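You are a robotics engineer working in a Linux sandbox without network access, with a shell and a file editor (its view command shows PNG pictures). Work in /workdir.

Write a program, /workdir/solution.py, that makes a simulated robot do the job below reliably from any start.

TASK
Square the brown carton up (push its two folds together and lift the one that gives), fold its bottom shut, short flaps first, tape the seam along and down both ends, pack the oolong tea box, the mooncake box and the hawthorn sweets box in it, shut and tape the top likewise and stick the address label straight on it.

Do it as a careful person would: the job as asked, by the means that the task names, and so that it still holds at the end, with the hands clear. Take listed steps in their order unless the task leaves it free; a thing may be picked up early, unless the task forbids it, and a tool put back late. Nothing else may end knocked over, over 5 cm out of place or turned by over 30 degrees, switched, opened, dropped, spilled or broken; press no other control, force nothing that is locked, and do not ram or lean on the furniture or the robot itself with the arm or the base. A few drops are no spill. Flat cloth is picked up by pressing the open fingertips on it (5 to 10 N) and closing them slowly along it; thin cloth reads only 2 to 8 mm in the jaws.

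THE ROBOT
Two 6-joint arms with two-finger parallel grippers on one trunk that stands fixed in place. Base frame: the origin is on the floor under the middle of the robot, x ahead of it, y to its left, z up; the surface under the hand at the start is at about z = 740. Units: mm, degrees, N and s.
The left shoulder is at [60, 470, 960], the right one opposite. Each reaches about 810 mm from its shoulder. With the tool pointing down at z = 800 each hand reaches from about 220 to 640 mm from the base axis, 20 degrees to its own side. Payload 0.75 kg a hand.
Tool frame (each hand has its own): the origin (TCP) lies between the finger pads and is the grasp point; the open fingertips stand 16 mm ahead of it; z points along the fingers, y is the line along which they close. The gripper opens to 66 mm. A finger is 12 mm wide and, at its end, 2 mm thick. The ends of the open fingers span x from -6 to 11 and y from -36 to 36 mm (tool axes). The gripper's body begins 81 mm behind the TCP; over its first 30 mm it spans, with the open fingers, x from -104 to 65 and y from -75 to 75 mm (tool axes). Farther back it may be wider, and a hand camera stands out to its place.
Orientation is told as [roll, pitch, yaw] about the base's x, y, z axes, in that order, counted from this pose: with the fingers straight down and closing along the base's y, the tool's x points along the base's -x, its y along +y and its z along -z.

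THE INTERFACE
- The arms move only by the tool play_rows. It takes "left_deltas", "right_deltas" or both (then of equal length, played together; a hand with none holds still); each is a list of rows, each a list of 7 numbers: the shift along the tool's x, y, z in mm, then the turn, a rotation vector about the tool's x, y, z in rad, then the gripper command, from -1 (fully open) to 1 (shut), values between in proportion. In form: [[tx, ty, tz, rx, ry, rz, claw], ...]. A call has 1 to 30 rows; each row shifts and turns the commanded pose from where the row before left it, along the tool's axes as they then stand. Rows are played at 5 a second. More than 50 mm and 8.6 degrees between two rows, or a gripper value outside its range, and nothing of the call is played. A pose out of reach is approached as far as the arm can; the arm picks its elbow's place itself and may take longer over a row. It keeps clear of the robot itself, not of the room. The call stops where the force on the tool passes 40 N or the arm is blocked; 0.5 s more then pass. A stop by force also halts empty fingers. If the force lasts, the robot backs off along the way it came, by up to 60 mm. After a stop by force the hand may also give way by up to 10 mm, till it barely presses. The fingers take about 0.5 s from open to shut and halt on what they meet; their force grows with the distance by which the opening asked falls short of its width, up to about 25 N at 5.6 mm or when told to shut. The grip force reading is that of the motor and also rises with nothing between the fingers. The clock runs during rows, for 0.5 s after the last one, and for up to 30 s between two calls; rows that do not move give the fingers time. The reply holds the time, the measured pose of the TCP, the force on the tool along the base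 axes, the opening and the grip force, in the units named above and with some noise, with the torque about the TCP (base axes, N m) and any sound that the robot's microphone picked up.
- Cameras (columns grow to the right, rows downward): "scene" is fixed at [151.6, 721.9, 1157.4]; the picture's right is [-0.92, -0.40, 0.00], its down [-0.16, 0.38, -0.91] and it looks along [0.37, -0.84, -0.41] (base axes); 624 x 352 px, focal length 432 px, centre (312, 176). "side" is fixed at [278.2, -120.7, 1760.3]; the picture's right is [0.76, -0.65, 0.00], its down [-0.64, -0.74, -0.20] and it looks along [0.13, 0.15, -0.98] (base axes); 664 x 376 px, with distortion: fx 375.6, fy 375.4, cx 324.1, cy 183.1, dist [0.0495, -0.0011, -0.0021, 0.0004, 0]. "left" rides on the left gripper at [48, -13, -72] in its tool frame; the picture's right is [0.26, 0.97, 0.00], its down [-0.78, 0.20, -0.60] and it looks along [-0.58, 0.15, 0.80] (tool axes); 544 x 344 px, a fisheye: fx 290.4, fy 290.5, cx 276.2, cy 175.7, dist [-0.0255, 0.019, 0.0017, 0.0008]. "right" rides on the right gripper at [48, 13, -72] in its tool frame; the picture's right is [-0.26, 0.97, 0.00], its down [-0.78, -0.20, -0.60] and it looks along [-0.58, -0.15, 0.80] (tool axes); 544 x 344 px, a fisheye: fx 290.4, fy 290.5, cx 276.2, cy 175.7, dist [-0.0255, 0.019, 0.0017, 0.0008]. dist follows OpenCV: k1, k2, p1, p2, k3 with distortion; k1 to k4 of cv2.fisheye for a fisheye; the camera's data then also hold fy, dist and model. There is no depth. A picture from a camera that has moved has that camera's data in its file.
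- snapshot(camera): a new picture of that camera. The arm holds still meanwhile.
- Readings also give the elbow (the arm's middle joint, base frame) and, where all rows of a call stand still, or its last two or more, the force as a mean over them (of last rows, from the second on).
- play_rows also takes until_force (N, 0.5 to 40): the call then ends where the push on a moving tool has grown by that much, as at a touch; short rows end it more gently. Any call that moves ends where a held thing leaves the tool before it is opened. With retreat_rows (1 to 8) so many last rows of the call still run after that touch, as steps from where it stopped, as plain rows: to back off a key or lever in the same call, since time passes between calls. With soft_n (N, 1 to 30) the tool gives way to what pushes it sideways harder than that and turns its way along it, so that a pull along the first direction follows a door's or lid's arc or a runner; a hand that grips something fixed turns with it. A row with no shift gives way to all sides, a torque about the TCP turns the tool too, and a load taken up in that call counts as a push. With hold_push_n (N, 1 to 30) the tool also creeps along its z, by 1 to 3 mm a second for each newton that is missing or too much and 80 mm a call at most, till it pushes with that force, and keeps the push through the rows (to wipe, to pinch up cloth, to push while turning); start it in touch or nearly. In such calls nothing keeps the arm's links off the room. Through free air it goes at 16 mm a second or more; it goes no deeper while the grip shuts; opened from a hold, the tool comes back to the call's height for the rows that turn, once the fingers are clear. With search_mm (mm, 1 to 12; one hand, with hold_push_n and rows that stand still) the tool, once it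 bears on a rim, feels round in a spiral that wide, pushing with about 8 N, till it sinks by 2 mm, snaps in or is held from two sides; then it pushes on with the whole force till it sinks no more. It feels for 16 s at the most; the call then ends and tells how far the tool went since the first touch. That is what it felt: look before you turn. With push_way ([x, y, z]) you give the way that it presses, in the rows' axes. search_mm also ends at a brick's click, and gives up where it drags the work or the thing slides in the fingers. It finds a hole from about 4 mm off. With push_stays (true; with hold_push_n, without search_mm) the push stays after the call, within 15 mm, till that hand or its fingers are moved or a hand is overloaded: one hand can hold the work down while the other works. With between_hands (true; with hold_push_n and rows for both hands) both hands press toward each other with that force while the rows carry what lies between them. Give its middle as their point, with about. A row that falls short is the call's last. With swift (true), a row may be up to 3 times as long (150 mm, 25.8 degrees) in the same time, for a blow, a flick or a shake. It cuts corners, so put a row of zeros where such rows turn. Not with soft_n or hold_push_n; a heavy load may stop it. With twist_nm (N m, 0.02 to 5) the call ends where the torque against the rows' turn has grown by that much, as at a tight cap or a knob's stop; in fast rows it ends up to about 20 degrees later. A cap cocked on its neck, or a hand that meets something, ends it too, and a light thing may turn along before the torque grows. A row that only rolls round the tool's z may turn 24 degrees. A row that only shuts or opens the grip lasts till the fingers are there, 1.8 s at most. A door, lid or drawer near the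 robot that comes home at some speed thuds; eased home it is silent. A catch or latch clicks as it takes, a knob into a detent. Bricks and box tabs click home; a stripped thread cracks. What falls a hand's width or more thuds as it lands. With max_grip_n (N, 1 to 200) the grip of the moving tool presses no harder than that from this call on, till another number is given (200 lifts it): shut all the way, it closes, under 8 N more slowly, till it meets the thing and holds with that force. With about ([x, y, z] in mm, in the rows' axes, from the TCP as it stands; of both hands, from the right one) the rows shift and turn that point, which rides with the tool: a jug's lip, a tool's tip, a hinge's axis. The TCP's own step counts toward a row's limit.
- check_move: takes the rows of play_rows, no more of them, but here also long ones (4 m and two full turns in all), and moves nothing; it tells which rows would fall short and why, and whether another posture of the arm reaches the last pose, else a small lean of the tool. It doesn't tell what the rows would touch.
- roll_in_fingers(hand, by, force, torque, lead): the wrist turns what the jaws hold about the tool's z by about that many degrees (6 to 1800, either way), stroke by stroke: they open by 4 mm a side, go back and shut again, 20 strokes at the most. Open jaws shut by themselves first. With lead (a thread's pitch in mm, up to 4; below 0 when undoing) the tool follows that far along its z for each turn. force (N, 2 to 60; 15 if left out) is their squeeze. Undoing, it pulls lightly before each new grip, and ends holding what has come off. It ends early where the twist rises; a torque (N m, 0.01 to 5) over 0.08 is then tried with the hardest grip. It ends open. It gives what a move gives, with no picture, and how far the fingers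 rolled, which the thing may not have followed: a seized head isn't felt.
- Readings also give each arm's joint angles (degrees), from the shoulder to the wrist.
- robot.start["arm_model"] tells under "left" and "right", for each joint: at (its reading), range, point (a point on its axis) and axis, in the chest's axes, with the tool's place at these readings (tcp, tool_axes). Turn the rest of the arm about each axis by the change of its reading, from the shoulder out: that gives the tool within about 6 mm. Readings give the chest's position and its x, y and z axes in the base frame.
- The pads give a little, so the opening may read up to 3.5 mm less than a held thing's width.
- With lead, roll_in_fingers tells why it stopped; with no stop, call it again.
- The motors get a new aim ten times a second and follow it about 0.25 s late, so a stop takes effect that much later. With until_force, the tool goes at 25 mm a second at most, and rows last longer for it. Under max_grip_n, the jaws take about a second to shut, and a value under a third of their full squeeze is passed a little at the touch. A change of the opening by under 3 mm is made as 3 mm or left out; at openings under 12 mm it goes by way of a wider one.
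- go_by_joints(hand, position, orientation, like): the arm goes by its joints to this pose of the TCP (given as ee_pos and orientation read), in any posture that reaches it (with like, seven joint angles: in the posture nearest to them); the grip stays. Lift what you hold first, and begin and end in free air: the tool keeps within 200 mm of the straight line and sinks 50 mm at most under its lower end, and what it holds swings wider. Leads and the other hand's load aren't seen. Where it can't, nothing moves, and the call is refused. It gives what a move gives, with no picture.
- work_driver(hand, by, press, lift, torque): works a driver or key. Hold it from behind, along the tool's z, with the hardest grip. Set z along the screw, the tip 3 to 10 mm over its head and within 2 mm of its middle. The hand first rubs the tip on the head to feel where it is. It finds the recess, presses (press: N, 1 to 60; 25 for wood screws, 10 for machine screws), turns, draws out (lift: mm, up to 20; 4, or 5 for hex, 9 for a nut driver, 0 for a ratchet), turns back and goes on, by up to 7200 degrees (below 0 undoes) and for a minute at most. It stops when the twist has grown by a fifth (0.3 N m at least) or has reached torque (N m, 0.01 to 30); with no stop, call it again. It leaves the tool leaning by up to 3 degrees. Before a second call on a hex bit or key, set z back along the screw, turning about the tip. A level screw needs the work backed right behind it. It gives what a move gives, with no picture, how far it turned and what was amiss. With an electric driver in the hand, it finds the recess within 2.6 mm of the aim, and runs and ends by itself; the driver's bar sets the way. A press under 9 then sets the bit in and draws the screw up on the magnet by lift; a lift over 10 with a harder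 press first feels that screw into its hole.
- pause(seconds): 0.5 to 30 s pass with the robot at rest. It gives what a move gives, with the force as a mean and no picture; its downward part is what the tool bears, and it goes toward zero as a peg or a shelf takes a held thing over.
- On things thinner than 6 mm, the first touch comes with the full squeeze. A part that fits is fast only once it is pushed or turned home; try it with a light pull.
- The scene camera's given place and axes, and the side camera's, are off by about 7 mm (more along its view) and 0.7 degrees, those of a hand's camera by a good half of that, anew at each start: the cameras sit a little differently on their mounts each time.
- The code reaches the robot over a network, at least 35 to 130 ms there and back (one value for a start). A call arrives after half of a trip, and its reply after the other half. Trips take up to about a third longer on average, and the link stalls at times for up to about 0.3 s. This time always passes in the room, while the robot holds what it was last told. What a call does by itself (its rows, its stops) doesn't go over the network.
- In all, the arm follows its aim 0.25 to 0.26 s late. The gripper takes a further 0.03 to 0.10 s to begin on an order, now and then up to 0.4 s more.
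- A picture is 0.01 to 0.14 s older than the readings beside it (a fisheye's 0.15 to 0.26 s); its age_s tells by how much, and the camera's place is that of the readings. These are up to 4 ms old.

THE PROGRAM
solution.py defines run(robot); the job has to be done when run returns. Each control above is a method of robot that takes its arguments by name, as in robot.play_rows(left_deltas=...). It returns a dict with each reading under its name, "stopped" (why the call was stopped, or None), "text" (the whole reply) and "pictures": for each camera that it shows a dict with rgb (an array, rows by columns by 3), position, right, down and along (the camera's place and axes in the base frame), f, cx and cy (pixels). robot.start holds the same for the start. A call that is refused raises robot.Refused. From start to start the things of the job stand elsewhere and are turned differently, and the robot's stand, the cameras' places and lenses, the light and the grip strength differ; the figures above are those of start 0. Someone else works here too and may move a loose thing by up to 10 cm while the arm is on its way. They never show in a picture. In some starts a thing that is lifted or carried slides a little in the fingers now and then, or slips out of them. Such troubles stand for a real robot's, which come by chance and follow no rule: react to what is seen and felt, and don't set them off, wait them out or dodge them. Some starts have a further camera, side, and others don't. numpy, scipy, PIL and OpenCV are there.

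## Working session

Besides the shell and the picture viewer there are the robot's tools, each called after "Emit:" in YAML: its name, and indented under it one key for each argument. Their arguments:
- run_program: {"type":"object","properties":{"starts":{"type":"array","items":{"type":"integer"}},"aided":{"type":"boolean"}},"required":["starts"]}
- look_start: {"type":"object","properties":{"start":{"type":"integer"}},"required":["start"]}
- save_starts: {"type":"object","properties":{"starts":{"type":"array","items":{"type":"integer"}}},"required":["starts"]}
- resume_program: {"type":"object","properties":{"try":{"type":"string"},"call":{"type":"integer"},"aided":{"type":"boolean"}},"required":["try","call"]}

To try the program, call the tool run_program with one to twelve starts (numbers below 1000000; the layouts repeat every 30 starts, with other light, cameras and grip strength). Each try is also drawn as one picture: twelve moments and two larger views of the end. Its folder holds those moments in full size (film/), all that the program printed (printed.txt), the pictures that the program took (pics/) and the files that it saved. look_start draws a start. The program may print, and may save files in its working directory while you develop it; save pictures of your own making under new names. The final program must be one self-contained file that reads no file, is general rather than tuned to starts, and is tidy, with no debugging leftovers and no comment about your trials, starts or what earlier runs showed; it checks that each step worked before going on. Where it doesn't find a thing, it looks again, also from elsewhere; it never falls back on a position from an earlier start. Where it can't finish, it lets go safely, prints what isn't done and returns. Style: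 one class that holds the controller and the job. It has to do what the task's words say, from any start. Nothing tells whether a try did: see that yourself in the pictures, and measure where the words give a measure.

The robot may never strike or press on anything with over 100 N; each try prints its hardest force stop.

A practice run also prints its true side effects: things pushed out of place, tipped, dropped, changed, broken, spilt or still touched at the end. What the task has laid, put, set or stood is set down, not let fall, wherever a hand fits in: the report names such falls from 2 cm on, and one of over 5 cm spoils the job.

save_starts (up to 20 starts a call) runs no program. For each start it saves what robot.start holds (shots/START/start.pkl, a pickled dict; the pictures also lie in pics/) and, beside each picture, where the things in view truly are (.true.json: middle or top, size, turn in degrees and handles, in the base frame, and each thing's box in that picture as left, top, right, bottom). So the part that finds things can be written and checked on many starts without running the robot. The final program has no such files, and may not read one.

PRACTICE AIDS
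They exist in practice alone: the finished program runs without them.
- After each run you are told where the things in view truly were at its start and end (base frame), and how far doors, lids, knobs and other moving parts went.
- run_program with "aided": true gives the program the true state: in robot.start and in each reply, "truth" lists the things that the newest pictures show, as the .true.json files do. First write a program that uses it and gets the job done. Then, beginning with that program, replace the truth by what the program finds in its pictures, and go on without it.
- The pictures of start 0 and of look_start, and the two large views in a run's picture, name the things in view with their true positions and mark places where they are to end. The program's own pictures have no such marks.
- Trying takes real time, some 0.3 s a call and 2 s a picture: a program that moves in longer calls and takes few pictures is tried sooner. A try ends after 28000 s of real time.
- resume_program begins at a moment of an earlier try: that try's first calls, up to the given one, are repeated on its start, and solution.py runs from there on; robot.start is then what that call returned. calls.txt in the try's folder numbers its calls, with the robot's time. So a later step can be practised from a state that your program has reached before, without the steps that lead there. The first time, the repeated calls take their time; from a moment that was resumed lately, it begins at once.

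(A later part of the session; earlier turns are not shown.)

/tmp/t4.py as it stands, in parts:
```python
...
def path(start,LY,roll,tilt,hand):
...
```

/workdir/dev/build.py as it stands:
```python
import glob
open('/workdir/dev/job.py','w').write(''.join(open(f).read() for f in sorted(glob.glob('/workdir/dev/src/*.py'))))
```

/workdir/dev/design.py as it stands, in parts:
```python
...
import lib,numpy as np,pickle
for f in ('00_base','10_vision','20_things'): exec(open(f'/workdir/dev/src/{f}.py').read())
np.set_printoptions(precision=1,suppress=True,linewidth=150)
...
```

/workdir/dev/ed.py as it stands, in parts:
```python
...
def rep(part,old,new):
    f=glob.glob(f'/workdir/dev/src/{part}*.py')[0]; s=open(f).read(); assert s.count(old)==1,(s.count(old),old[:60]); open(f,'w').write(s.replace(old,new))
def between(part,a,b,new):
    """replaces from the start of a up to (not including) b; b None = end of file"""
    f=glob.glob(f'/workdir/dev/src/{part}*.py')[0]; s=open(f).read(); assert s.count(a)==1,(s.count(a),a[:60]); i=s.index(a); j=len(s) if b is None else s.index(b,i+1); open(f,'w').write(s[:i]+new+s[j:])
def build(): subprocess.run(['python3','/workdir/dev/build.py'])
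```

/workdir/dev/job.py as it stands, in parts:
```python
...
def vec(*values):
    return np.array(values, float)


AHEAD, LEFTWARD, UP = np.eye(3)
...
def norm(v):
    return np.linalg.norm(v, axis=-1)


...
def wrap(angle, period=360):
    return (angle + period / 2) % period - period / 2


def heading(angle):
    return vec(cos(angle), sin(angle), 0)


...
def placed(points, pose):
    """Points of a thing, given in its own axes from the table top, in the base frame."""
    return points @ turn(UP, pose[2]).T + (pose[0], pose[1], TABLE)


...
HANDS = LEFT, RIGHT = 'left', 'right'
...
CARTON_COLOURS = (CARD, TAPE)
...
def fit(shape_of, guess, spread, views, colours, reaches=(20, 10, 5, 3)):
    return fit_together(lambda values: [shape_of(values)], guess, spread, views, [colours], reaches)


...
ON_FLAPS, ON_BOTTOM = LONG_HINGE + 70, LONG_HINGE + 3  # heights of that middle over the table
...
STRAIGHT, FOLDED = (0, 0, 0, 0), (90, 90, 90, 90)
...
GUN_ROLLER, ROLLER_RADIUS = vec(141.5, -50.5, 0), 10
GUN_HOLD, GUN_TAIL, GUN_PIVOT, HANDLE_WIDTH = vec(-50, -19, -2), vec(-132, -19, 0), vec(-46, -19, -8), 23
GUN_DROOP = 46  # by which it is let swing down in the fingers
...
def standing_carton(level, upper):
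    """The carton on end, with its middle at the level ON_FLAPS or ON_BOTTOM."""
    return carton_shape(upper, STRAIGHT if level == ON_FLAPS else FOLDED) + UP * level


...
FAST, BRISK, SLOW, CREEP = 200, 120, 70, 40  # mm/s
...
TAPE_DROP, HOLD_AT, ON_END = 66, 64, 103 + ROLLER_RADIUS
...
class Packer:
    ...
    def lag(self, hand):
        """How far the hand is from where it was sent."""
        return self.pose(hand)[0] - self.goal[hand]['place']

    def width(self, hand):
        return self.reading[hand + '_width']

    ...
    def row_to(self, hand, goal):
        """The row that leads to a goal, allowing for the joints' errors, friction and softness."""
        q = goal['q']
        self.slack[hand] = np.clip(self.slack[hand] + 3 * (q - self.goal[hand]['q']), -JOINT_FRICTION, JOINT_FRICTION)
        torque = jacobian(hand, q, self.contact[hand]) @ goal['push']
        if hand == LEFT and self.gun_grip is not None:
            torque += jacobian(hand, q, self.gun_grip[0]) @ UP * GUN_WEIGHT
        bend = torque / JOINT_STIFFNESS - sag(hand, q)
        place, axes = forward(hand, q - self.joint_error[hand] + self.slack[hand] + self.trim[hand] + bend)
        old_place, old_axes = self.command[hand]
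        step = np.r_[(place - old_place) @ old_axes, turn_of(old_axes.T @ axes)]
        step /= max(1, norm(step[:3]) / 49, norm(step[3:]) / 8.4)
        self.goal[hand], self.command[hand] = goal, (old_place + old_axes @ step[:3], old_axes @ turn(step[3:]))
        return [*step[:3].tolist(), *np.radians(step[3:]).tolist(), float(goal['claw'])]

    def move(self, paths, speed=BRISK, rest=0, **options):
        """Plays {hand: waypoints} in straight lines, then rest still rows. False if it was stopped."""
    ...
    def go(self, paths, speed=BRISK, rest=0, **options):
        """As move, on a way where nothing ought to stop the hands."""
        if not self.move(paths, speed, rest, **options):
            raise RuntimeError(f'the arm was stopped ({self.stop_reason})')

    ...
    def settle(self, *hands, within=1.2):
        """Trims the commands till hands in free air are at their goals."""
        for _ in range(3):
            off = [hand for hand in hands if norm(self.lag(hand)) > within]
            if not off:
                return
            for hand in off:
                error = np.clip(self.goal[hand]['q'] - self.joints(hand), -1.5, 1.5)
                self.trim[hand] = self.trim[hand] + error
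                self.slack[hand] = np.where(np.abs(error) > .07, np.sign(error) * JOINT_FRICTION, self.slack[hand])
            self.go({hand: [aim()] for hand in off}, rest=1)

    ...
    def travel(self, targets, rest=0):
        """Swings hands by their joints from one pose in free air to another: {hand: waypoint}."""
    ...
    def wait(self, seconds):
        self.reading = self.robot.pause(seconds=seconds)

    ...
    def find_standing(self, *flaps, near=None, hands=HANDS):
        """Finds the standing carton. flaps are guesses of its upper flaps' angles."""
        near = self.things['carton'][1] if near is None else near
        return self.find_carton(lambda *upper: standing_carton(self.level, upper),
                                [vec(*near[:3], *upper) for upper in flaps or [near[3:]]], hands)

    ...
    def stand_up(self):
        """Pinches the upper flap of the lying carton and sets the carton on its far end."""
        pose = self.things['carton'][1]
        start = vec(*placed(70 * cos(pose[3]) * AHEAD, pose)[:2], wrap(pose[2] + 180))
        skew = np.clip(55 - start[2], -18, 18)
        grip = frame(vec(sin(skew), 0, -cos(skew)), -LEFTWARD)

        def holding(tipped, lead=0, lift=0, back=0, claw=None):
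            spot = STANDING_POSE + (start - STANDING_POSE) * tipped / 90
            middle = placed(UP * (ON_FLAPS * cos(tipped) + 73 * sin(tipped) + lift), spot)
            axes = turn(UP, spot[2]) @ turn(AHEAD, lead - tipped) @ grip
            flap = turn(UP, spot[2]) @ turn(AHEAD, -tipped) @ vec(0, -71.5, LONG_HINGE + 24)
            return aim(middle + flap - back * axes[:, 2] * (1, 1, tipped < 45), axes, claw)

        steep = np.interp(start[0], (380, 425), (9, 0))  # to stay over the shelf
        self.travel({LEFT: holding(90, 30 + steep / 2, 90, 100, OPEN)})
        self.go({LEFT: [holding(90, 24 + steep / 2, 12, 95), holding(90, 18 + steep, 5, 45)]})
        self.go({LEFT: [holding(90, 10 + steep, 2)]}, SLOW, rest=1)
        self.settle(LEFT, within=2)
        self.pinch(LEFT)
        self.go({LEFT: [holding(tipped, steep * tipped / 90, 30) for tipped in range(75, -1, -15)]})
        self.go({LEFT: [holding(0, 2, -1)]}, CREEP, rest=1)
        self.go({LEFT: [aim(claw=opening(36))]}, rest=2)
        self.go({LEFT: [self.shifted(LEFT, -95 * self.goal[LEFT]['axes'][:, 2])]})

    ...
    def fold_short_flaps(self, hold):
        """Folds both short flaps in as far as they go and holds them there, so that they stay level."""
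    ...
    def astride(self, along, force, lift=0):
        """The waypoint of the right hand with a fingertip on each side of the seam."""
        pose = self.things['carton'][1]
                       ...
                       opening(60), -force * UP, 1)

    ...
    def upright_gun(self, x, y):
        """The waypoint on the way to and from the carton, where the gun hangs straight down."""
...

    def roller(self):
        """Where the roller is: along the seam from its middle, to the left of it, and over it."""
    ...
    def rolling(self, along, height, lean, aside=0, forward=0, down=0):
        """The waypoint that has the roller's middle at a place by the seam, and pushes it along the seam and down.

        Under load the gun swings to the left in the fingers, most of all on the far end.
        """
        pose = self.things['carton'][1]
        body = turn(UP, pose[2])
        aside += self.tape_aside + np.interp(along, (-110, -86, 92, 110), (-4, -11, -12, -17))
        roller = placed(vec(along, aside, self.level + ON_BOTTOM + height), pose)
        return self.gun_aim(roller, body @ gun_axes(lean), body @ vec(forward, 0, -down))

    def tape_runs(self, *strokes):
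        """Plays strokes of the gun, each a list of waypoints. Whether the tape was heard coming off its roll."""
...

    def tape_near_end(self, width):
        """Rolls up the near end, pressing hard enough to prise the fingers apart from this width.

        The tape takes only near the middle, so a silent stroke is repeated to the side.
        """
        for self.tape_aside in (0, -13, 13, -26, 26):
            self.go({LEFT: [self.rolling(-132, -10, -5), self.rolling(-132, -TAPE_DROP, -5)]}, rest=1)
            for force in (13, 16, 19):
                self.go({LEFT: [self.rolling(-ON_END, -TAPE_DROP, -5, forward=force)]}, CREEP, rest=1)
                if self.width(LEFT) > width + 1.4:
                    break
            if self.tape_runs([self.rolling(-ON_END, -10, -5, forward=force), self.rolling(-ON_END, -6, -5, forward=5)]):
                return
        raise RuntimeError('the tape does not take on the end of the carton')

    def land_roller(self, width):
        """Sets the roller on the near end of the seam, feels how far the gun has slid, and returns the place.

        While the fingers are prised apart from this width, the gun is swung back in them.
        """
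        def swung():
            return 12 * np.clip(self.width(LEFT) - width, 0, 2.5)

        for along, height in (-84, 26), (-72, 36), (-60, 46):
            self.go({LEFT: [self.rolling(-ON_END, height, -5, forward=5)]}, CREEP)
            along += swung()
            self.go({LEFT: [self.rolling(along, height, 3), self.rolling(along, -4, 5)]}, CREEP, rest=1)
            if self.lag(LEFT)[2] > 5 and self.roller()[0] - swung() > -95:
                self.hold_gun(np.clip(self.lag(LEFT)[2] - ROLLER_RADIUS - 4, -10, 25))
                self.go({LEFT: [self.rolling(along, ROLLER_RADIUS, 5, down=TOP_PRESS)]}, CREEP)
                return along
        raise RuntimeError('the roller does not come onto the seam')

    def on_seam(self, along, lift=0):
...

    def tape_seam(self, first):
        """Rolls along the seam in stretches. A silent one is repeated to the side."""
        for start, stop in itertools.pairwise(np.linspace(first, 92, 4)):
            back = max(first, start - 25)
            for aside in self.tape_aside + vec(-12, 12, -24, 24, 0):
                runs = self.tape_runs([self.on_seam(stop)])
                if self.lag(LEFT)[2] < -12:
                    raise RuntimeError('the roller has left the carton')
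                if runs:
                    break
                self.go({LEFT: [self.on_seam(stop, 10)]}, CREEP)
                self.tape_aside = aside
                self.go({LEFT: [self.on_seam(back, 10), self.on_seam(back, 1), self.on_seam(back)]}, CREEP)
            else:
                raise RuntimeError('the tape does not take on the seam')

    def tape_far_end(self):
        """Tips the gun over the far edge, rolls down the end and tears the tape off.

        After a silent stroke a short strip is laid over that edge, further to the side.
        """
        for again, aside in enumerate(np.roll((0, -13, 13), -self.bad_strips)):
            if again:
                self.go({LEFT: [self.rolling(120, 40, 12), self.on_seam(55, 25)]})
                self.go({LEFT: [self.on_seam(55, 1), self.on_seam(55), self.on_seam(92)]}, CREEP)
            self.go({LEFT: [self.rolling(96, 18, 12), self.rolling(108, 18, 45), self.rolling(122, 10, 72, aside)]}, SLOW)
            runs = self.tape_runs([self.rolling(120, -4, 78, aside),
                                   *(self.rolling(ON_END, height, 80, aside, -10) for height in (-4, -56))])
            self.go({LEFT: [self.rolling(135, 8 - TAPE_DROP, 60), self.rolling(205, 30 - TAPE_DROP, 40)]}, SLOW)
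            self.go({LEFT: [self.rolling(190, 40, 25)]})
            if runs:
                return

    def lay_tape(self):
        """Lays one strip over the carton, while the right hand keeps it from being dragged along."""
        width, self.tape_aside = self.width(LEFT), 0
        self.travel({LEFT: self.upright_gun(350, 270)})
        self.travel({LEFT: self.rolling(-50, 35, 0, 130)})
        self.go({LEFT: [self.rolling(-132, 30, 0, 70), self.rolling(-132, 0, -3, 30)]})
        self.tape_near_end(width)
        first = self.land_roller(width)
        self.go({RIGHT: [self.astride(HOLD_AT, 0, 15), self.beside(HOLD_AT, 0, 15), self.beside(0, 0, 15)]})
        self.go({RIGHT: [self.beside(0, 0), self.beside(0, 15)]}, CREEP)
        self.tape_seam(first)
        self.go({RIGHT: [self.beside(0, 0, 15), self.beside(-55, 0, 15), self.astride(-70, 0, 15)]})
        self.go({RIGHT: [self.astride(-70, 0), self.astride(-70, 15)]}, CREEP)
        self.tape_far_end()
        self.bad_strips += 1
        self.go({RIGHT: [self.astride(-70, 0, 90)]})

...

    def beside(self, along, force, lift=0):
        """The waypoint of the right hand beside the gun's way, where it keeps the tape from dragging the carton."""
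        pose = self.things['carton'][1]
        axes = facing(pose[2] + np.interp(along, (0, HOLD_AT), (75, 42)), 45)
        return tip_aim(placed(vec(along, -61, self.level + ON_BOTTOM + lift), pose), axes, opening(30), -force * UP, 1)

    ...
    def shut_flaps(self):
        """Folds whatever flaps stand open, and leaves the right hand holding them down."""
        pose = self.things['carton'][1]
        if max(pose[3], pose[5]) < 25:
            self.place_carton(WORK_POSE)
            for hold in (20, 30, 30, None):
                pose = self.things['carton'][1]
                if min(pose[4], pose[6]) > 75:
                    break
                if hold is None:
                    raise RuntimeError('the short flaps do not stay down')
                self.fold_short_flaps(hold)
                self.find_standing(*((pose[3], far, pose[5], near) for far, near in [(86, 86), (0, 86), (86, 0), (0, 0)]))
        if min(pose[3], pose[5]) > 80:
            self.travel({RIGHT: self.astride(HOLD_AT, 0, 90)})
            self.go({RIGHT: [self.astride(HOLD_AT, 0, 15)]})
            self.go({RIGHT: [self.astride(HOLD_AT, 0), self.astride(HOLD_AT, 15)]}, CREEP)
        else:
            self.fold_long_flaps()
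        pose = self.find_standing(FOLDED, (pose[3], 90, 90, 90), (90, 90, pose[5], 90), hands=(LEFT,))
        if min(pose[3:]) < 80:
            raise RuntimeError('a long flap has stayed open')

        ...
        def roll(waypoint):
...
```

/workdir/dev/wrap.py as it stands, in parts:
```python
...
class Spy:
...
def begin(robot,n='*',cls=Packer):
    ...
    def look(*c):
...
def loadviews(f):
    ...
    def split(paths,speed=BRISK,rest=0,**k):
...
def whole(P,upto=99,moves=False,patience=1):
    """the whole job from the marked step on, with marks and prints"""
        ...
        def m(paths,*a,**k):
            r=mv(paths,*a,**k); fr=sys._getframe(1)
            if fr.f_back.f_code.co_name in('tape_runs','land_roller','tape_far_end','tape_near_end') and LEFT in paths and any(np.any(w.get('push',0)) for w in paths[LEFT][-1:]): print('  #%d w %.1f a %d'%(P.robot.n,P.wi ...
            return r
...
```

```bash
cd /workdir; cat > /tmp/e.py <<'E'
import sys; sys.path.insert(0,'dev'); from ed import *
rep('20_things','vec(-50, -19, -2), vec(-132, -19, 0), vec(-46, -19, -8)','vec(-50, -19, -6), vec(-132, -19, 0), vec(-46, -19, -12)')
rep('60_tape','(-4, -11, -12, -17))','(0, -8, -10, -16))')
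between('60_tape','    def tape_near_end','    def land_roller','''    def tape_near_end(self, width):
        """Rolls up the near end, pressing hard enough to prise the fingers apart from this width.

        The tape takes only near the middle, so a silent stroke is repeated to the side.
        """
        for self.tape_aside in (0, 13, -13, 26):
            self.go({LEFT: [self.rolling(-132, -10, -5), self.rolling(-132, -TAPE_DROP, -5)]}, rest=1)
            for force in (13, 16, 19):
                self.go({LEFT: [self.rolling(-ON_END, -TAPE_DROP, -5, forward=force)]}, CREEP, rest=1)
                if self.width(LEFT) > width + 1.4:
                    break
            if self.tape_runs([self.rolling(-ON_END, -10, -5, forward=force), self.rolling(-ON_END, -6, -5, forward=5)]):
                return
        self.tape_aside = 0

''')
between('60_tape','    def tape_seam','    def lay_tape','''    def tape_seam(self, first):
        """Rolls along the seam in stretches. A silent one is repeated to each side, where both flaps stay under the roller."""
        for start, stop in itertools.pairwise(np.linspace(first, 92, 4)):
            back = max(first, start - 25)
            for aside in (*self.tape_aside + vec(12, -10, 0), None):
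                runs = self.tape_runs([self.on_seam(stop)])
                if self.lag(LEFT)[2] < -12:
                    raise RuntimeError('the roller has left the carton')
                if runs or aside is None:
                    break
                self.go({LEFT: [self.on_seam(stop, 4)]}, CREEP)
                self.tape_aside = aside
                self.go({LEFT: [self.on_seam(back, 4), self.on_seam(back)]}, CREEP)

    def round_far_edge(self, aside):
        """Tips the gun over the far edge and presses the roller on the end, lower if it runs back onto the top."""
        self.go({LEFT: [self.rolling(96, 18, 12), self.rolling(108, 18, 45)]}, SLOW)
        for height in (-8, -18, -28):
            self.go({LEFT: [self.rolling(126, 10, 72, aside)]}, SLOW)
            self.go({LEFT: [self.rolling(126, height, 78, aside), self.rolling(ON_END, height, 80, aside, -10)]}, CREEP, rest=2)
            if self.roller()[0] > 100:
                return

    def tape_far_end(self):
        """Rolls down the far end and tears the tape off.

        After a silent stroke a short strip is laid over that edge, further to the side.
        """
        for again, aside in enumerate(np.roll((0, -13, 13), -self.bad_strips)):
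            if again:
                self.go({LEFT: [self.rolling(120, 40, 12), self.on_seam(55, 25)]})
                self.go({LEFT: [self.on_seam(55, 1), self.on_seam(55), self.on_seam(92)]}, CREEP)
            self.round_far_edge(aside)
            runs = self.tape_runs([self.rolling(ON_END, -56, 80, aside, -10)])
            self.go({LEFT: [self.rolling(135, 8 - TAPE_DROP, 60), self.rolling(205, 30 - TAPE_DROP, 40)]}, SLOW)
            self.go({LEFT: [self.rolling(190, 40, 25)]})
            if runs:
                return

''')
between('60_tape','            for hold in (20, 30, 30, None):','        if min(pose[3], pose[5]) > 80:','''            pose = self.things['carton'][1]
            for hold in (20, 30, 30):
                if min(pose[4], pose[6]) < 70:
                    self.fold_short_flaps(hold)
                    pose = self.find_standing(*((pose[3], far, pose[5], near)
                                                for far, near in itertools.product((86, 0), repeat=2)))
            if min(pose[4], pose[6]) < 55:
                raise RuntimeError('the short flaps do not stay down')
''')
build()
E
python3 /tmp/e.py; cat dev/ed.py; grep -n "def tape_near_end" -B2 -A3 dev/job.py | head; sed -n '/def shut_flaps/,/def seal/p' dev/job.py
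sed -i "s/in('tape_runs','land_roller','tape_far_end','tape_near_end')/in('tape_runs','land_roller','tape_far_end','tape_near_end','round_far_edge')/" dev/wrap.py
cat > solution.py <<'E'
import sys; sys.path.insert(0,'/workdir/dev')
from wrap import *
def run(robot):
    P=begin(robot); whole(P,upto=P.done+1,patience=1)
E
```

```text
"""usage: from ed import rep; rep('50', old, new)"""
import glob,subprocess
def rep(part,old,new):
    f=glob.glob(f'/workdir/dev/src/{part}*.py')[0]; s=open(f).read(); assert s.count(old)==1,(s.count(old),old[:60]); open(f,'w').write(s.replace(old,new))
def between(part,a,b,new):
    """replaces from the start of a up to (not including) b; b None = end of file"""
    f=glob.glob(f'/workdir/dev/src/{part}*.py')[0]; s=open(f).read(); assert s.count(a)==1,(s.count(a),a[:60]); i=s.index(a); j=len(s) if b is None else s.index(b,i+1); open(f,'w').write(s[:i]+new+s[j:])
def build(): subprocess.run(['python3','/workdir/dev/build.py'])
1569-        return self.rips > rips
1570-
1571:    def tape_near_end(self, width):
1572-        """Rolls up the near end, pressing hard enough to prise the fingers apart from this width.
1573-
1574-        The tape takes only near the middle, so a silent stroke is repeated to the side.
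    def shut_flaps(self):
        """Folds whatever flaps stand open, and leaves the right hand holding them down."""
        pose = self.things['carton'][1]
        if max(pose[3], pose[5]) < 25:
            self.place_carton(WORK_POSE)
            pose = self.things['carton'][1]
            for hold in (20, 30, 30):
                if min(pose[4], pose[6]) < 70:
                    self.fold_short_flaps(hold)
                    pose = self.find_standing(*((pose[3], far, pose[5], near)
                                                for far, near in itertools.product((86, 0), repeat=2)))
            if min(pose[4], pose[6]) < 55:
                raise RuntimeError('the short flaps do not stay down')
        if min(pose[3], pose[5]) > 80:
            self.travel({RIGHT: self.astride(HOLD_AT, 0, 90)})
            self.go({RIGHT: [self.astride(HOLD_AT, 0, 15)]})
            self.go({RIGHT: [self.astride(HOLD_AT, 0), self.astride(HOLD_AT, 15)]}, CREEP)
        else:
            self.fold_long_flaps()
        pose = self.find_standing(FOLDED, (pose[3], 90, 90, 90), (90, 90, pose[5], 90), hands=(LEFT,))
        if min(pose[3:]) < 80:
            raise RuntimeError('a long flap has stayed open')

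    def seal(self):
```

Emit:
resume_program:
  try: "119_start14"
  call: 385
  aided: true

```text
start 14: the program ran to its end; ended at 816 s after 104 calls; force stops 0; side effects: none; picture: runs/120_start14/film.png
truly, at the start (base frame, mm): brown carton middle [415.0, 79.0, 742.0], turned -123.0 degrees; oolong tea box middle [287.0, -456.0, 760.0], turned -83.0 degrees; brown carton inside top [377.0, 104.0, 813.0], turned -123.0 degrees; mooncake box middle [415.0, -224.0, 758.0], turned -141.0 degrees; hawthorn sweets box middle [414.0, -455.0, 756.0], turned 34.0 degrees; address label middle [576.0, -344.0, 815.0], turned -120.0 degrees; brown carton back wall middle [339.0, -38.0, 751.0], turned to 178.0 degrees (shut 90.0, open 0.0); brown carton back bottom flap middle [266.0, 9.0, 751.0], turned to 0.0 degrees (shut 90.0, open 0.0); brown carton right wall middle [322.0, -63.0, 744.0], turned to 2.0 degrees (shut 90.0, open 0.0); brown carton left wall middle [431.0, 105.0, 748.0], turned to 2.0 degrees (shut 90.0, open 0.0); brown carton front bottom flap middle [342.0, 127.0, 742.0], turned to 0.0 degrees (shut 90.0, open 0.0); brown carton right bottom flap middle [253.0, -18.0, 744.0], turned to -0.0 degrees (shut 90.0, open 0.0); brown carton back top flap middle [411.0, -85.0, 751.0], turned to 0.0 degrees (shut 90.0, open 0.0); brown carton left bottom flap middle [362.0, 150.0, 748.0], turned to 0.0 degrees (shut 90.0, open 0.0); brown carton front top flap middle [487.0, 32.0, 742.0], turned to 0.0 degrees (shut 90.0, open 0.0); brown carton right top flap middle [391.0, -108.0, 744.0], turned to -0.0 degrees (shut 90.0, open 0.0)
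truly, at the end (base frame, mm): brown carton middle [297.0, 91.0, 792.0], turned 44.0 degrees; address label middle [576.0, -344.0, 815.0], turned -120.0 degrees; brown carton front top flap middle [322.0, 66.0, 843.0], turned to 90.3 degrees (shut 90.0, open 0.0); brown carton right top flap middle [395.0, 87.0, 839.0], turned to 90.0 degrees (shut 90.0, open 0.0); brown carton right wall middle [421.0, 112.0, 792.0], turned to 89.1 degrees (shut 90.0, open 0.0); brown carton back top flap middle [374.0, 16.0, 843.0], turned to 90.3 degrees (shut 90.0, open 0.0); brown carton left top flap middle [300.0, -5.0, 839.0], turned to 90.0 degrees (shut 90.0, open 0.0); brown carton left wall middle [275.0, -31.0, 792.0], turned to 89.1 degrees (shut 90.0, open 0.0); brown carton front bottom flap middle [322.0, 66.0, 742.0], turned to 90.0 degrees (shut 90.0, open 0.0); brown carton back wall middle [399.0, -10.0, 792.0], turned to 90.9 degrees (shut 90.0, open 0.0); red tape gun middle [561.0, 349.0, 769.0], turned -6.0 degrees; label feeder middle [598.0, -357.0, 777.0], turned -120.0 degrees
truly, parts that move: brown carton back wall turns from 90 (shut) to 0 (open) degrees: 178 at the start, 45 to 178 on the way, 90.9 at the end; brown carton back bottom flap turns from 90 (shut) to 0 (open) degrees: 0 at the start, -8.2 to 90.5 on the way, 90 at the end; brown carton right wall turns from 90 (shut) to 0 (open) degrees: 2 at the start, 2 to 135 on the way, 89.1 at the end; brown carton left wall turns from 90 (shut) to 0 (open) degrees: 2 at the start, 2 to 135 on the way, 89.1 at the end; brown carton front bottom flap turns from 90 (shut) to 0 (open) degrees: 0 at the start, -1.6 to 90.5 on the way, 90 at the end; brown carton right bottom flap turns from 90 (shut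) to 0 (open) degrees: -0 at the start, -0 to 143.6 on the way, 89.7 at the end; brown carton back top flap turns from 90 (shut) to 0 (open) degrees: 0 at the start, -116 to 90.3 on the way, 90.3 at the end; brown carton left bottom flap turns from 90 (shut) to 0 (open) degrees: 0 at the start, 0 to 143.2 on the way, 89.7 at the end
```

Emit:
resume_program:
  try: "119_start12"
  call: 140
  aided: true

```text
start 12: the program ran to its end; ended at 766 s after 317 calls; force stops 0; side effects: pc gun is still touched; picture: runs/121_start12/film.png
truly, at the start (base frame, mm): brown carton middle [429.0, 83.0, 742.0], turned -132.0 degrees; oolong tea box middle [506.0, -463.0, 760.0], turned 163.0 degrees; brown carton inside top [396.0, 113.0, 813.0], turned -132.0 degrees; mooncake box middle [411.0, -255.0, 758.0], turned -68.0 degrees; hawthorn sweets box middle [294.0, -324.0, 756.0], turned -78.0 degrees; address label middle [517.0, -317.0, 815.0], turned -88.0 degrees; brown carton back wall middle [336.0, -21.0, 751.0], turned to 178.0 degrees (shut 90.0, open 0.0); brown carton back bottom flap middle [271.0, 36.0, 751.0], turned to 0.0 degrees (shut 90.0, open 0.0); brown carton right wall middle [315.0, -44.0, 744.0], turned to 2.0 degrees (shut 90.0, open 0.0); brown carton front bottom flap middle [365.0, 140.0, 742.0], turned to 0.0 degrees (shut 90.0, open 0.0); brown carton right bottom flap middle [254.0, 11.0, 744.0], turned to -0.0 degrees (shut 90.0, open 0.0); brown carton left wall middle [449.0, 105.0, 748.0], turned to 2.0 degrees (shut 90.0, open 0.0); brown carton left bottom flap middle [388.0, 160.0, 748.0], turned to 0.0 degrees (shut 90.0, open 0.0); brown carton back top flap middle [400.0, -79.0, 751.0], turned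 to 0.0 degrees (shut 90.0, open 0.0); brown carton front top flap middle [493.0, 25.0, 742.0], turned to 0.0 degrees (shut 90.0, open 0.0); brown carton right top flap middle [377.0, -99.0, 744.0], turned to -0.0 degrees (shut 90.0, open 0.0)
truly, at the end (base frame, mm): brown carton middle [384.0, 154.0, 861.0], turned -136.0 degrees; oolong tea box middle [506.0, -463.0, 760.0], turned 163.0 degrees; brown carton inside top [433.0, 102.0, 906.0], turned -136.0 degrees; mooncake box middle [341.0, -441.0, 758.0], turned -151.0 degrees; hawthorn sweets box middle [294.0, -324.0, 756.0], turned -78.0 degrees; address label middle [517.0, -317.0, 815.0], turned -88.0 degrees; brown carton front bottom flap middle [408.0, 128.0, 912.0], turned to 90.3 degrees (shut 90.0, open 0.0); brown carton left bottom flap middle [478.0, 146.0, 908.0], turned to 89.9 degrees (shut 90.0, open 0.0); brown carton left wall middle [505.0, 169.0, 861.0], turned to 87.3 degrees (shut 90.0, open 0.0); brown carton right bottom flap middle [384.0, 53.0, 908.0], turned to 89.9 degrees (shut 90.0, open 0.0); brown carton front top flap middle [384.0, 153.0, 775.0], turned to 0.3 degrees (shut 90.0, open 0.0); brown carton back bottom flap middle [453.0, 71.0, 912.0], turned to 90.1 degrees (shut 90.0, open 0.0); label feeder middle [543.0, -316.0, 777.0], turned -88.0 degrees; brown carton right wall middle [357.0, 29.0, 861.0], turned to 87.3 degrees (shut 90.0, open 0.0); brown carton left top flap middle [505.0, 169.0, 779.0], turned to -0.0 degrees (shut 90.0, open 0.0); brown carton back wall middle [478.0, 45.0, 861.0], turned to 92.7 degrees (shut 90.0, open 0.0)
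truly, parts that move: brown carton back wall turns from 90 (shut) to 0 (open) degrees: 178 at the start, 45 to 178 on the way, 92.7 at the end; brown carton back bottom flap turns from 90 (shut) to 0 (open) degrees: 0 at the start, -11.6 to 90.4 on the way, 90.1 at the end; brown carton right wall turns from 90 (shut) to 0 (open) degrees: 2 at the start, 2 to 135 on the way, 87.3 at the end; brown carton front bottom flap turns from 90 (shut) to 0 (open) degrees: 0 at the start, 0 to 90.4 on the way, 90.3 at the end; brown carton right bottom flap turns from 90 (shut) to 0 (open) degrees: -0 at the start, -0 to 144.1 on the way, 89.9 at the end; brown carton left wall turns from 90 (shut) to 0 (open) degrees: 2 at the start, 2 to 135 on the way, 87.3 at the end; brown carton left bottom flap turns from 90 (shut) to 0 (open) degrees: 0 at the start, 0 to 143.5 on the way, 89.9 at the end; brown carton back top flap turns from 90 (shut) to 0 (open) degrees: 0 at the start, -3.8 to 2.6 on the way, 0.9 at the end
```

```bash
cd /workdir; for d in $(ls runs | tail -2); do RUN=$d dev/p.sh | grep -v "fit find" | cut -c1-170; done
```

```text
 fit grip_handle [556.4 358.9 354.9] 0.83
 !!#437 ['heard: rip']
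 #437 w 23.5 a 0 T roller [-116 1 -78] believed [-96 -1 -72] rot [-3 1 7] carton [-6 -5 -1]
 !!#439 ['heard: rip, snap, rip']
 #439 w 23.0 a 0 T roller [-117 4 -16] believed [-99 0 -11] rot [-4 1 6] carton [-6 -5 -1]
 #441 w 21.9 a 0 T roller [-94 0 19] believed [-95 -1 21] rot [-2 2 0] carton [-6 -5 -1]
 !!#443 ['heard: rip']
 #444 w 21.6 a 0 T roller [-73 4 12] believed [-79 -2 10] rot [2 -1 -1] carton [-6 -5 -1]
 !!#448 ['heard: rip']
 #448 w 21.6 a 0 T roller [-21 3 12] believed [-27 -5 9] rot [0 -1 -1] carton [-6 -5 -1]
 !!#450 ['heard: rip, rip']
 #450 w 21.6 a 0 T roller [37 2 12] believed [30 -6 9] rot [0 -1 -2] carton [-6 -5 -1]
 !!#452 ['heard: rip']
 #452 w 21.6 a 0 T roller [94 3 12] believed [86 -6 9] rot [0 -1 -2] carton [-6 -5 -1]
 !!#458 ['heard: rip']
 #458 w 22.3 a 0 T roller [118 1 -19] believed [108 -15 -9] rot [2 -5 -5] carton [-6 -5 -1]
 !!#460 ['heard: rip, snap, rip']
 #460 w 22.3 a 0 T roller [119 3 -63] believed [107 -17 -50] rot [2 -7 -6] carton [-6 -5 -1]
 !!#462 ['heard: rip, snap']
== call 489 t=816 shut and tape the top T 297 91 792 y44 t90 kb=90 kt=90 fb=90 ft=90 lb=89 lt=90 lw=89 rb=89 rt=90 T red tape gun [561.0, 349.0, 769.0] yaw=-6.0 tilt=0 fo
 fit grip_handle [451.8 319.8 -2.3] 0.88
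 !!#189 ['stopped in row 13 (left hand): the held thing left the tool; the commanded pose is now the measured one']
 fit grip_handle [481. 284.1 351.1] 0.85
 #212 w 23.0 a 0 T roller [-121 -7 -85] believed [-90 -3 -75] rot [-3 3 6] carton [13 -3 0]
 #214 w 23.3 a 0 T roller [-120 -12 -84] believed [-81 -5 -74] rot [3 3 6] carton [20 -4 1]
 !!#216 ['heard: rip']
 #216 w 21.6 a 0 T roller [-118 -7 -18] believed [-93 -3 -11] rot [0 3 0] carton [25 -5 1]
 #218 w 21.6 a 0 T roller [-119 -10 23] believed [-94 -5 28] rot [2 3 -0] carton [25 -5 1]
 #221 w 21.6 a 0 T roller [-119 -11 34] believed [-98 -4 38] rot [4 4 -1] carton [25 -5 1]
 !!#223 ['heard: rip']
 #224 w 21.6 a 0 T roller [-92 -1 12] believed [-70 -3 9] rot [0 1 -1] carton [25 -5 1]
 !!#228 ['heard: rip, rip']
 #228 w 21.6 a 0 T roller [-42 -2 11] believed [-21 -5 9] rot [0 1 -1] carton [25 -5 1]
 !!#230 ['heard: rip']
 #230 w 21.6 a 0 T roller [13 -6 11] believed [32 -9 9] rot [-2 1 -2] carton [25 -5 1]
 !!#232 ['heard: rip']
 #232 w 21.6 a 0 T roller [68 -6 11] believed [87 -6 8] rot [1 0 -2] carton [25 -5 1]
 #238 w 21.6 a 0 T roller [67 -17 8] believed [92 -15 6] rot [0 1 -0] carton [24 -6 1]
 #241 w 22.1 a 0 T roller [63 -20 8] believed [90 -15 0] rot [1 1 2] carton [24 -6 1]
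 #244 w 22.6 a 0 T roller [60 -20 7] believed [90 -15 -8] rot [1 2 4] carton [25 -6 1]
 #246 w 24.2 a 0 T roller [56 -7 11] believed [87 -17 -23] rot [-8 -2 9] carton [25 -6 1]
 !!#248 ['heard: rip, snap']
 !!#251 ['heard: rip, rip']
 #251 w 21.8 a 0 T roller [72 -4 11] believed [87 -7 11] rot [4 0 -3] carton [25 -6 1]
 !!#255 ['heard: rip']
 #255 w 21.6 a 0 T roller [66 -14 9] believed [93 -28 6] rot [1 -3 0] carton [25 -6 1]
 #258 w 21.8 a 0 T roller [63 -17 8] believed [92 -29 -1] rot [1 -3 2] carton [25 -6 1]
 #261 w 22.8 a 0 T roller [59 -18 7] believed [90 -28 -8] rot [1 -2 4] carton [25 -6 1]
 #263 w 24.0 a 0 T roller [56 -4 11] believed [88 -29 -24] rot [-7 -6 9] carton [25 -6 1]
 !!#265 ['heard: rip, snap']
 !!#268 ['heard: rip, rip']
 #268 w 22.1 a 0 T roller [84 2 12] believed [90 -8 10] rot [-2 0 -6] carton [25 -6 1]
 !!#270 ['heard: rip']
 #272 w 21.6 a 0 T roller [81 16 10] believed [92 -2 6] rot [-1 -9 1] carton [17 3 7]
 !!#275 ['heard: rip']
 #275 w 21.6 a 0 T roller [126 51 -18] believed [98 -2 -15] rot [4 -27 -1] carton [14 7 10]
 !!#278 ['heard: snap']
 #278 w 21.6 a 0 T roller [127 56 -32] believed [96 1 -29] rot [4 -28 -2] carton [14 7 10]
 #280 w 21.6 a 0 T roller [126 58 -56] believed [95 2 -56] rot [4 -27 -1] carton [13 6 10]
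NOT YET #328 shut and tape the bottom T 287 101 861 y-122 t90 kb=90 fb=90 lb=90 lw=87 rb=90
 fit grip_handle [462.2 322.1 -1.9] 0.91
 !!#358 ['left hand out of reach, approached as far as the arm can: row 5 (row 5: the arm would meet the other arm; short by 7.0 mm and 1.0 degrees)']
 !!#359 ['right hand out of reach, approached as far as the arm can: row 4 (row 4: the arm would meet the other arm; short by 4.0 mm and 0.0 degrees)']
 #359 w 22.8 a 0 T roller [-120 -19 -89] believed [-99 -4 -74] rot [3 4 6] carton [4 -2 -0]
FAIL #360 shut and tape the bottom RuntimeError('the arm was stopped (out of reach)') [('seal', 1748), ('lay_tape', 1652), ('tape_near_end', 1579), ('go', 688)]
 #360 l 281 -77 1031 lag 0 0 0 F -1 -10 -4 w 22.8 || r 378 108 930 lag 0 0 0 F 2 4 19 w 59.5 T 287 101 861 y-122 t90 kb=90 fb=90 lb=90 lw=87 rb=90
Trying to shut and tape the bottom: the arm was stopped (out of reach)
While withdrawing: the left hand does not reach [ 271. -94. 1126.]
While withdrawing: the left hand does not reach [ 271. -94. 1127.]
While withdrawing: the left hand does not reach [ 271. -94. 1127.]
 !!#366 ['stopped in row 6 (right hand): the arm was blocked; the commanded pose is now the measured one']
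FAIL #366 check shut and tape the bottom RuntimeError('the arm was stopped (stopped in row 6 (right hand): the arm was blocked; the commanded pose is now the measured one
 #366 l 334 27 1049 lag 0 0 0 F -2 4 -2 w 66.0 || r 393 14 938 lag 0 0 0 F -5 -4 0 w 66.0 T 344 124 861 y-134 t90 kb=90 fb=90 lb=90 lw=87 rb=90
Checking on the attempt to shut and tape the bottom: the arm was stopped (stopped in row 6 (right hand): the arm was blocked; the commanded pose is now the measured one)
FAIL #418 shut and tape the bottom RuntimeError('the gun is not to be seen') [('seal', 1747), ('take_gun', 1490), ('find_again', 1015), ('insist', 818)]
 #418 l 290 366 1044 lag 0 -1 1 F 3 -1 1 w 65.5 || r 376 109 931 lag -2 1 0 F 1 1 18 w 60.0 T 382 158 861 y-136 t90 kb=90 fb=90 lb=90 lw=87 rb=90
Trying to shut and tape the bottom: the gun is not to be seen
NOT YET #457 shut and tape the bottom T 384 154 861 y-136 t90 kb=90 fb=90 lb=89 lw=87 rb=89
GAVE UP early
```

```bash
cd /workdir; cat > /tmp/e.py <<'E'
import sys; sys.path.insert(0,'dev'); from ed import *
between('60_tape','    def lay_tape','    def beside','''    def follow_carton(self):
        """Notes how far the gun has pushed the carton, which the hands partly hide."""
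        shape, pose = self.things['carton']
        seen, support = fit(lambda v: placed(shape, v), pose[:3], (12, 12, 3), self.look(RIGHT, *self.fixed_cameras),
                            CARTON_COLOURS)
        if support > .5 and norm(seen[:2] - pose[:2]) > 6:
            pose[:3] = seen

    def way_in(self):
        """The waypoints that lead the gun from the left of the carton to its near end."""
        return [self.rolling(-50, 35, 0, 130), self.rolling(-132, 30, 0, 70), self.rolling(-132, 0, -3, 30)]

    def lay_tape(self):
        """Lays one strip over the carton, while the right hand keeps it from being dragged along."""
        width, self.tape_aside = self.width(LEFT), 0
        self.travel({LEFT: self.upright_gun(350, 270)})
        self.travel({LEFT: self.way_in()[0]})
        self.go({LEFT: self.way_in()[1:]})
        self.tape_near_end(width)
        self.follow_carton()
        first = self.land_roller(width)
        self.go({RIGHT: [self.astride(HOLD_AT, 0, 15), self.beside(HOLD_AT, 0, 15), self.beside(0, 0, 15)]})
        self.go({RIGHT: [self.beside(0, 0), self.beside(0, 15)]}, CREEP)
        self.tape_seam(first)
        self.follow_carton()
        self.go({RIGHT: [self.beside(0, 0, 15), self.beside(-55, 0, 15), self.astride(-70, 0, 15)]})
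        self.go({RIGHT: [self.astride(-70, 0), self.astride(-70, 15)]}, CREEP)
        self.tape_far_end()
        self.bad_strips += 1
        self.go({RIGHT: [self.astride(-70, 0, 90)]})

    def lift_gun_off(self):
        """Takes the gun clear of the carton from wherever it is at it."""
        along, aside, height = self.roller()
        if abs(along) > 220 or aside > 110:
            return
        if along < -95:
            way = [self.rolling(-132, min(height, 0), -5, max(aside, 0)), *self.way_in()[::-1]]
        elif along > 95:
            way = [self.rolling(135, height, 60), self.rolling(205, height + 20, 40), self.rolling(190, 40, 25)]
        else:
            way = [self.rolling(along, 40, 5), self.rolling(along, 40, 0, 130)]
        self.move({LEFT: way}, SLOW)

''')
rep('90_job','''        for _ in range(3):
            try:
                self.wait(1)''','''        for again in range(3):
            try:
                self.wait(1)''')
rep('90_job','if hand == LEFT and self.gun_grip is not None:','if hand == LEFT and self.gun_grip is not None and not again:')
build()
E
python3 /tmp/e.py; python3 - <<'E'
import re
s=open('/workdir/dev/wrap.py').read()
print(s.count("sys._getframe(1).f_code.co_qualname.split('.')[1]"))
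E
cat > solution.py <<'E'
import sys; sys.path.insert(0,'/workdir/dev')
from wrap import *
def run(robot):
    P=begin(robot); whole(P,upto=P.done+1,patience=1)
E
```

```text
1
```

Emit:
resume_program:
  try: "119_start12"
  call: 140
  aided: true

```text
start 12: the program ran to its end; ended at 439 s after 121 calls; force stops 0; side effects: none; picture: runs/122_start12/film.png
truly, at the start (base frame, mm): brown carton middle [429.0, 83.0, 742.0], turned -132.0 degrees; oolong tea box middle [506.0, -463.0, 760.0], turned 163.0 degrees; brown carton inside top [396.0, 113.0, 813.0], turned -132.0 degrees; mooncake box middle [411.0, -255.0, 758.0], turned -68.0 degrees; hawthorn sweets box middle [294.0, -324.0, 756.0], turned -78.0 degrees; address label middle [517.0, -317.0, 815.0], turned -88.0 degrees; brown carton back wall middle [336.0, -21.0, 751.0], turned to 178.0 degrees (shut 90.0, open 0.0); brown carton back bottom flap middle [271.0, 36.0, 751.0], turned to 0.0 degrees (shut 90.0, open 0.0); brown carton right wall middle [315.0, -44.0, 744.0], turned to 2.0 degrees (shut 90.0, open 0.0); brown carton front bottom flap middle [365.0, 140.0, 742.0], turned to 0.0 degrees (shut 90.0, open 0.0); brown carton right bottom flap middle [254.0, 11.0, 744.0], turned to -0.0 degrees (shut 90.0, open 0.0); brown carton left wall middle [449.0, 105.0, 748.0], turned to 2.0 degrees (shut 90.0, open 0.0); brown carton left bottom flap middle [388.0, 160.0, 748.0], turned to 0.0 degrees (shut 90.0, open 0.0); brown carton back top flap middle [400.0, -79.0, 751.0], turned to 0.0 degrees (shut 90.0, open 0.0); brown carton front top flap middle [493.0, 25.0, 742.0], turned to 0.0 degrees (shut 90.0, open 0.0); brown carton right top flap middle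 [377.0, -99.0, 744.0], turned to -0.0 degrees (shut 90.0, open 0.0)
truly, at the end (base frame, mm): brown carton middle [297.0, 95.0, 861.0], turned -131.0 degrees; oolong tea box middle [506.0, -463.0, 760.0], turned 163.0 degrees; brown carton inside top [351.0, 48.0, 906.0], turned -131.0 degrees; mooncake box middle [341.0, -441.0, 758.0], turned -151.0 degrees; hawthorn sweets box middle [294.0, -324.0, 756.0], turned -78.0 degrees; address label middle [517.0, -317.0, 815.0], turned -88.0 degrees; brown carton left bottom flap middle [398.0, 99.0, 908.0], turned to 90.0 degrees (shut 90.0, open 0.0); brown carton front bottom flap middle [324.0, 72.0, 912.0], turned to 90.3 degrees (shut 90.0, open 0.0); brown carton left wall middle [420.0, 127.0, 861.0], turned to 92.6 degrees (shut 90.0, open 0.0); brown carton back bottom flap middle [382.0, 29.0, 912.0], turned to 90.3 degrees (shut 90.0, open 0.0); brown carton right bottom flap middle [308.0, 1.0, 908.0], turned to 90.1 degrees (shut 90.0, open 0.0); brown carton right wall middle [286.0, -27.0, 861.0], turned to 92.6 degrees (shut 90.0, open 0.0); brown carton left top flap middle [420.0, 127.0, 779.0], turned to -0.0 degrees (shut 90.0, open 0.0); brown carton back wall middle [409.0, 6.0, 861.0], turned to 87.4 degrees (shut 90.0, open 0.0); brown carton front top flap middle [297.0, 94.0, 775.0], turned to 1.5 degrees (shut 90.0, open 0.0); red tape gun middle [459.0, 320.0, 769.0], turned -1.0 degrees
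truly, parts that move: brown carton back wall turns from 90 (shut) to 0 (open) degrees: 178 at the start, 87.4 to 178 on the way, 87.4 at the end; brown carton back bottom flap turns from 90 (shut) to 0 (open) degrees: 0 at the start, -0.8 to 90.4 on the way, 90.3 at the end; brown carton right wall turns from 90 (shut) to 0 (open) degrees: 2 at the start, 2 to 92.6 on the way, 92.6 at the end; brown carton front bottom flap turns from 90 (shut) to 0 (open) degrees: 0 at the start, 0 to 90.4 on the way, 90.3 at the end; brown carton right bottom flap turns from 90 (shut) to 0 (open) degrees: -0 at the start, -0 to 144 on the way, 90.1 at the end; brown carton left wall turns from 90 (shut) to 0 (open) degrees: 2 at the start, 2 to 92.6 on the way, 92.6 at the end; brown carton left bottom flap turns from 90 (shut) to 0 (open) degrees: 0 at the start, 0 to 143.3 on the way, 90 at the end; brown carton back top flap turns from 90 (shut) to 0 (open) degrees: 0 at the start, -4.6 to 2 on the way, 0.6 at the end
```

```bash
cd /workdir; for d in $(ls runs | tail -1); do RUN=$d dev/p.sh | grep -v "fit find_gun" | cut -c1-170; done
```

```text
 fit find_carton [353.5 45.1 46. -1.4 -0.5 -1.4 0.1] 0.95
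 fit find_carton [351.4 43.9 46.4 -1.2 88.3 -0.4 86. ] 0.92
 fit find_carton [343.8 50.9 47.9 90. 90. 90. 90. ] 0.80
 fit find_carton [344.8 49.3 46.5 9.2 90. 90. 90. ] 0.66
 fit find_carton [344.1 50.1 47.6 90. 90. -0.4 90. ] 0.63
 fit grip_handle [452.2 319.8 -2.4] 0.89
 #196 w 23.0 a 0 T roller [-119 -18 -79] believed [-99 -1 -73] rot [0 5 6] carton [2 -2 0]
 #198 w 23.5 a 0 T roller [-117 -13 -79] believed [-93 -3 -73] rot [-5 3 7] carton [2 -2 0]
 #200 w 22.3 a 0 T roller [-111 -25 -11] believed [-98 -3 -8] rot [6 6 3] carton [3 -3 0]
 #203 w 22.8 a 13 T roller [-112 -8 -81] believed [-92 9 -73] rot [2 5 5] carton [3 -3 0]
 #205 w 23.0 a 13 T roller [-112 -5 -80] believed [-90 9 -73] rot [-2 4 6] carton [3 -3 0]
 #207 w 23.5 a 13 T roller [-112 0 -81] believed [-88 8 -73] rot [-5 3 7] carton [3 -3 0]
 !!#209 ['heard: rip']
 #209 w 22.6 a 13 T roller [-111 -4 -17] believed [-99 10 -10] rot [3 4 2] carton [4 -2 0]
 fit follow_carton [347.8 58.4 48.1] 0.53
 #214 w 21.6 a 13 T roller [-89 -2 18] believed [-95 9 21] rot [3 4 -1] carton [-4 -4 -0]
 !!#216 ['heard: rip']
 #217 w 21.6 a 13 T roller [-75 8 11] believed [-82 9 9] rot [1 1 -1] carton [-4 -4 -0]
 !!#221 ['heard: rip, rip']
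 #221 w 21.6 a 13 T roller [-20 11 11] believed [-29 6 9] rot [1 0 -2] carton [-3 -7 1]
 !!#223 ['heard: rip, rip']
 #223 w 21.6 a 13 T roller [41 10 11] believed [31 6 8] rot [1 0 -2] carton [-3 -7 1]
 !!#225 ['heard: rip']
 #225 w 21.6 a 13 T roller [98 8 11] believed [88 6 8] rot [1 0 -2] carton [-3 -7 1]
 fit follow_carton [353.7 57.9 49.9] 0.70
 !!#234 ['heard: rip']
 #234 w 22.3 a 13 T roller [122 6 -22] believed [111 -4 -10] rot [2 -3 -4] carton [-3 -7 1]
 !!#236 ['heard: rip']
 #236 w 22.3 a 13 T roller [123 9 -63] believed [111 -7 -51] rot [2 -5 -4] carton [-3 -7 1]
 !!#238 ['heard: snap']
 fit find_carton [352.5 53.1 49.4 90. 90. 90. 90. ] 0.90
== call 261 t=439 shut and tape the bottom T 297 95 861 y-131 t90 kb=90 fb=90 lb=90 lw=92 rb=90 T red tape gun [459.0, 320.0, 769.0] yaw=-1.0 tilt=0 foot_top_z=[740.0, 79
```

```bash
cd /workdir; cat > /tmp/e.py <<'E'
import sys; sys.path.insert(0,'dev'); from ed import *
between('60_tape','    def follow_carton','    def way_in','''    def follow_carton(self):
        """Notes how far the gun has pushed the carton along its seam."""
        shape, pose = self.things['carton']
        (shift,), support = fit(lambda v: placed(shape + v * AHEAD, pose), (0,), (12,), self.look(*self.fixed_cameras),
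                                CARTON_COLOURS)
        if support > .4 and abs(shift) > 7:
            pose[:2] += shift * heading(pose[2])[:2]

''')
build()
E
python3 /tmp/e.py; cp dev/job.py solution.py; python3 - <<'E'
import sys; sys.path.insert(0,'/workdir/dev')
from wrap import *
for f in sorted(glob.glob('/workdir/runs/122_start12/views*.pkl'))[-4:-1]:
    V=[v for v in loadviews(f) if v['camera'] not in HANDS]; pose=vec(343.8,50.9,47.9); shape=standing_carton(ON_FLAPS,FOLDED)
    for d in (0,-20): print(f[-7:],[fit(lambda v: placed(shape + (v+d) * AHEAD, pose), (0,), (12,), W,CARTON_COLOURS) for W in (V,V[:1])])
E
```

```text
213.pkl [(array([9.4]), np.float64(0.6518518518518519)), (array([11.7]), np.float64(0.5979381443298969))]
213.pkl [(array([29.8]), np.float64(0.6690647482014388)), (array([31.7]), np.float64(0.5979381443298969))]
229.pkl [(array([13.1]), np.float64(0.5913978494623656)), (array([15.4]), np.float64(0.6736842105263158))]
229.pkl [(array([33.1]), np.float64(0.5806451612903226)), (array([35.5]), np.float64(0.6770833333333334))]
255.pkl [(array([10.5]), np.float64(0.6174863387978142)), (array([13.2]), np.float64(0.8076923076923077))]
255.pkl [(array([30.3]), np.float64(0.6153846153846154)), (array([33.2]), np.float64(0.8058252427184466))]
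```

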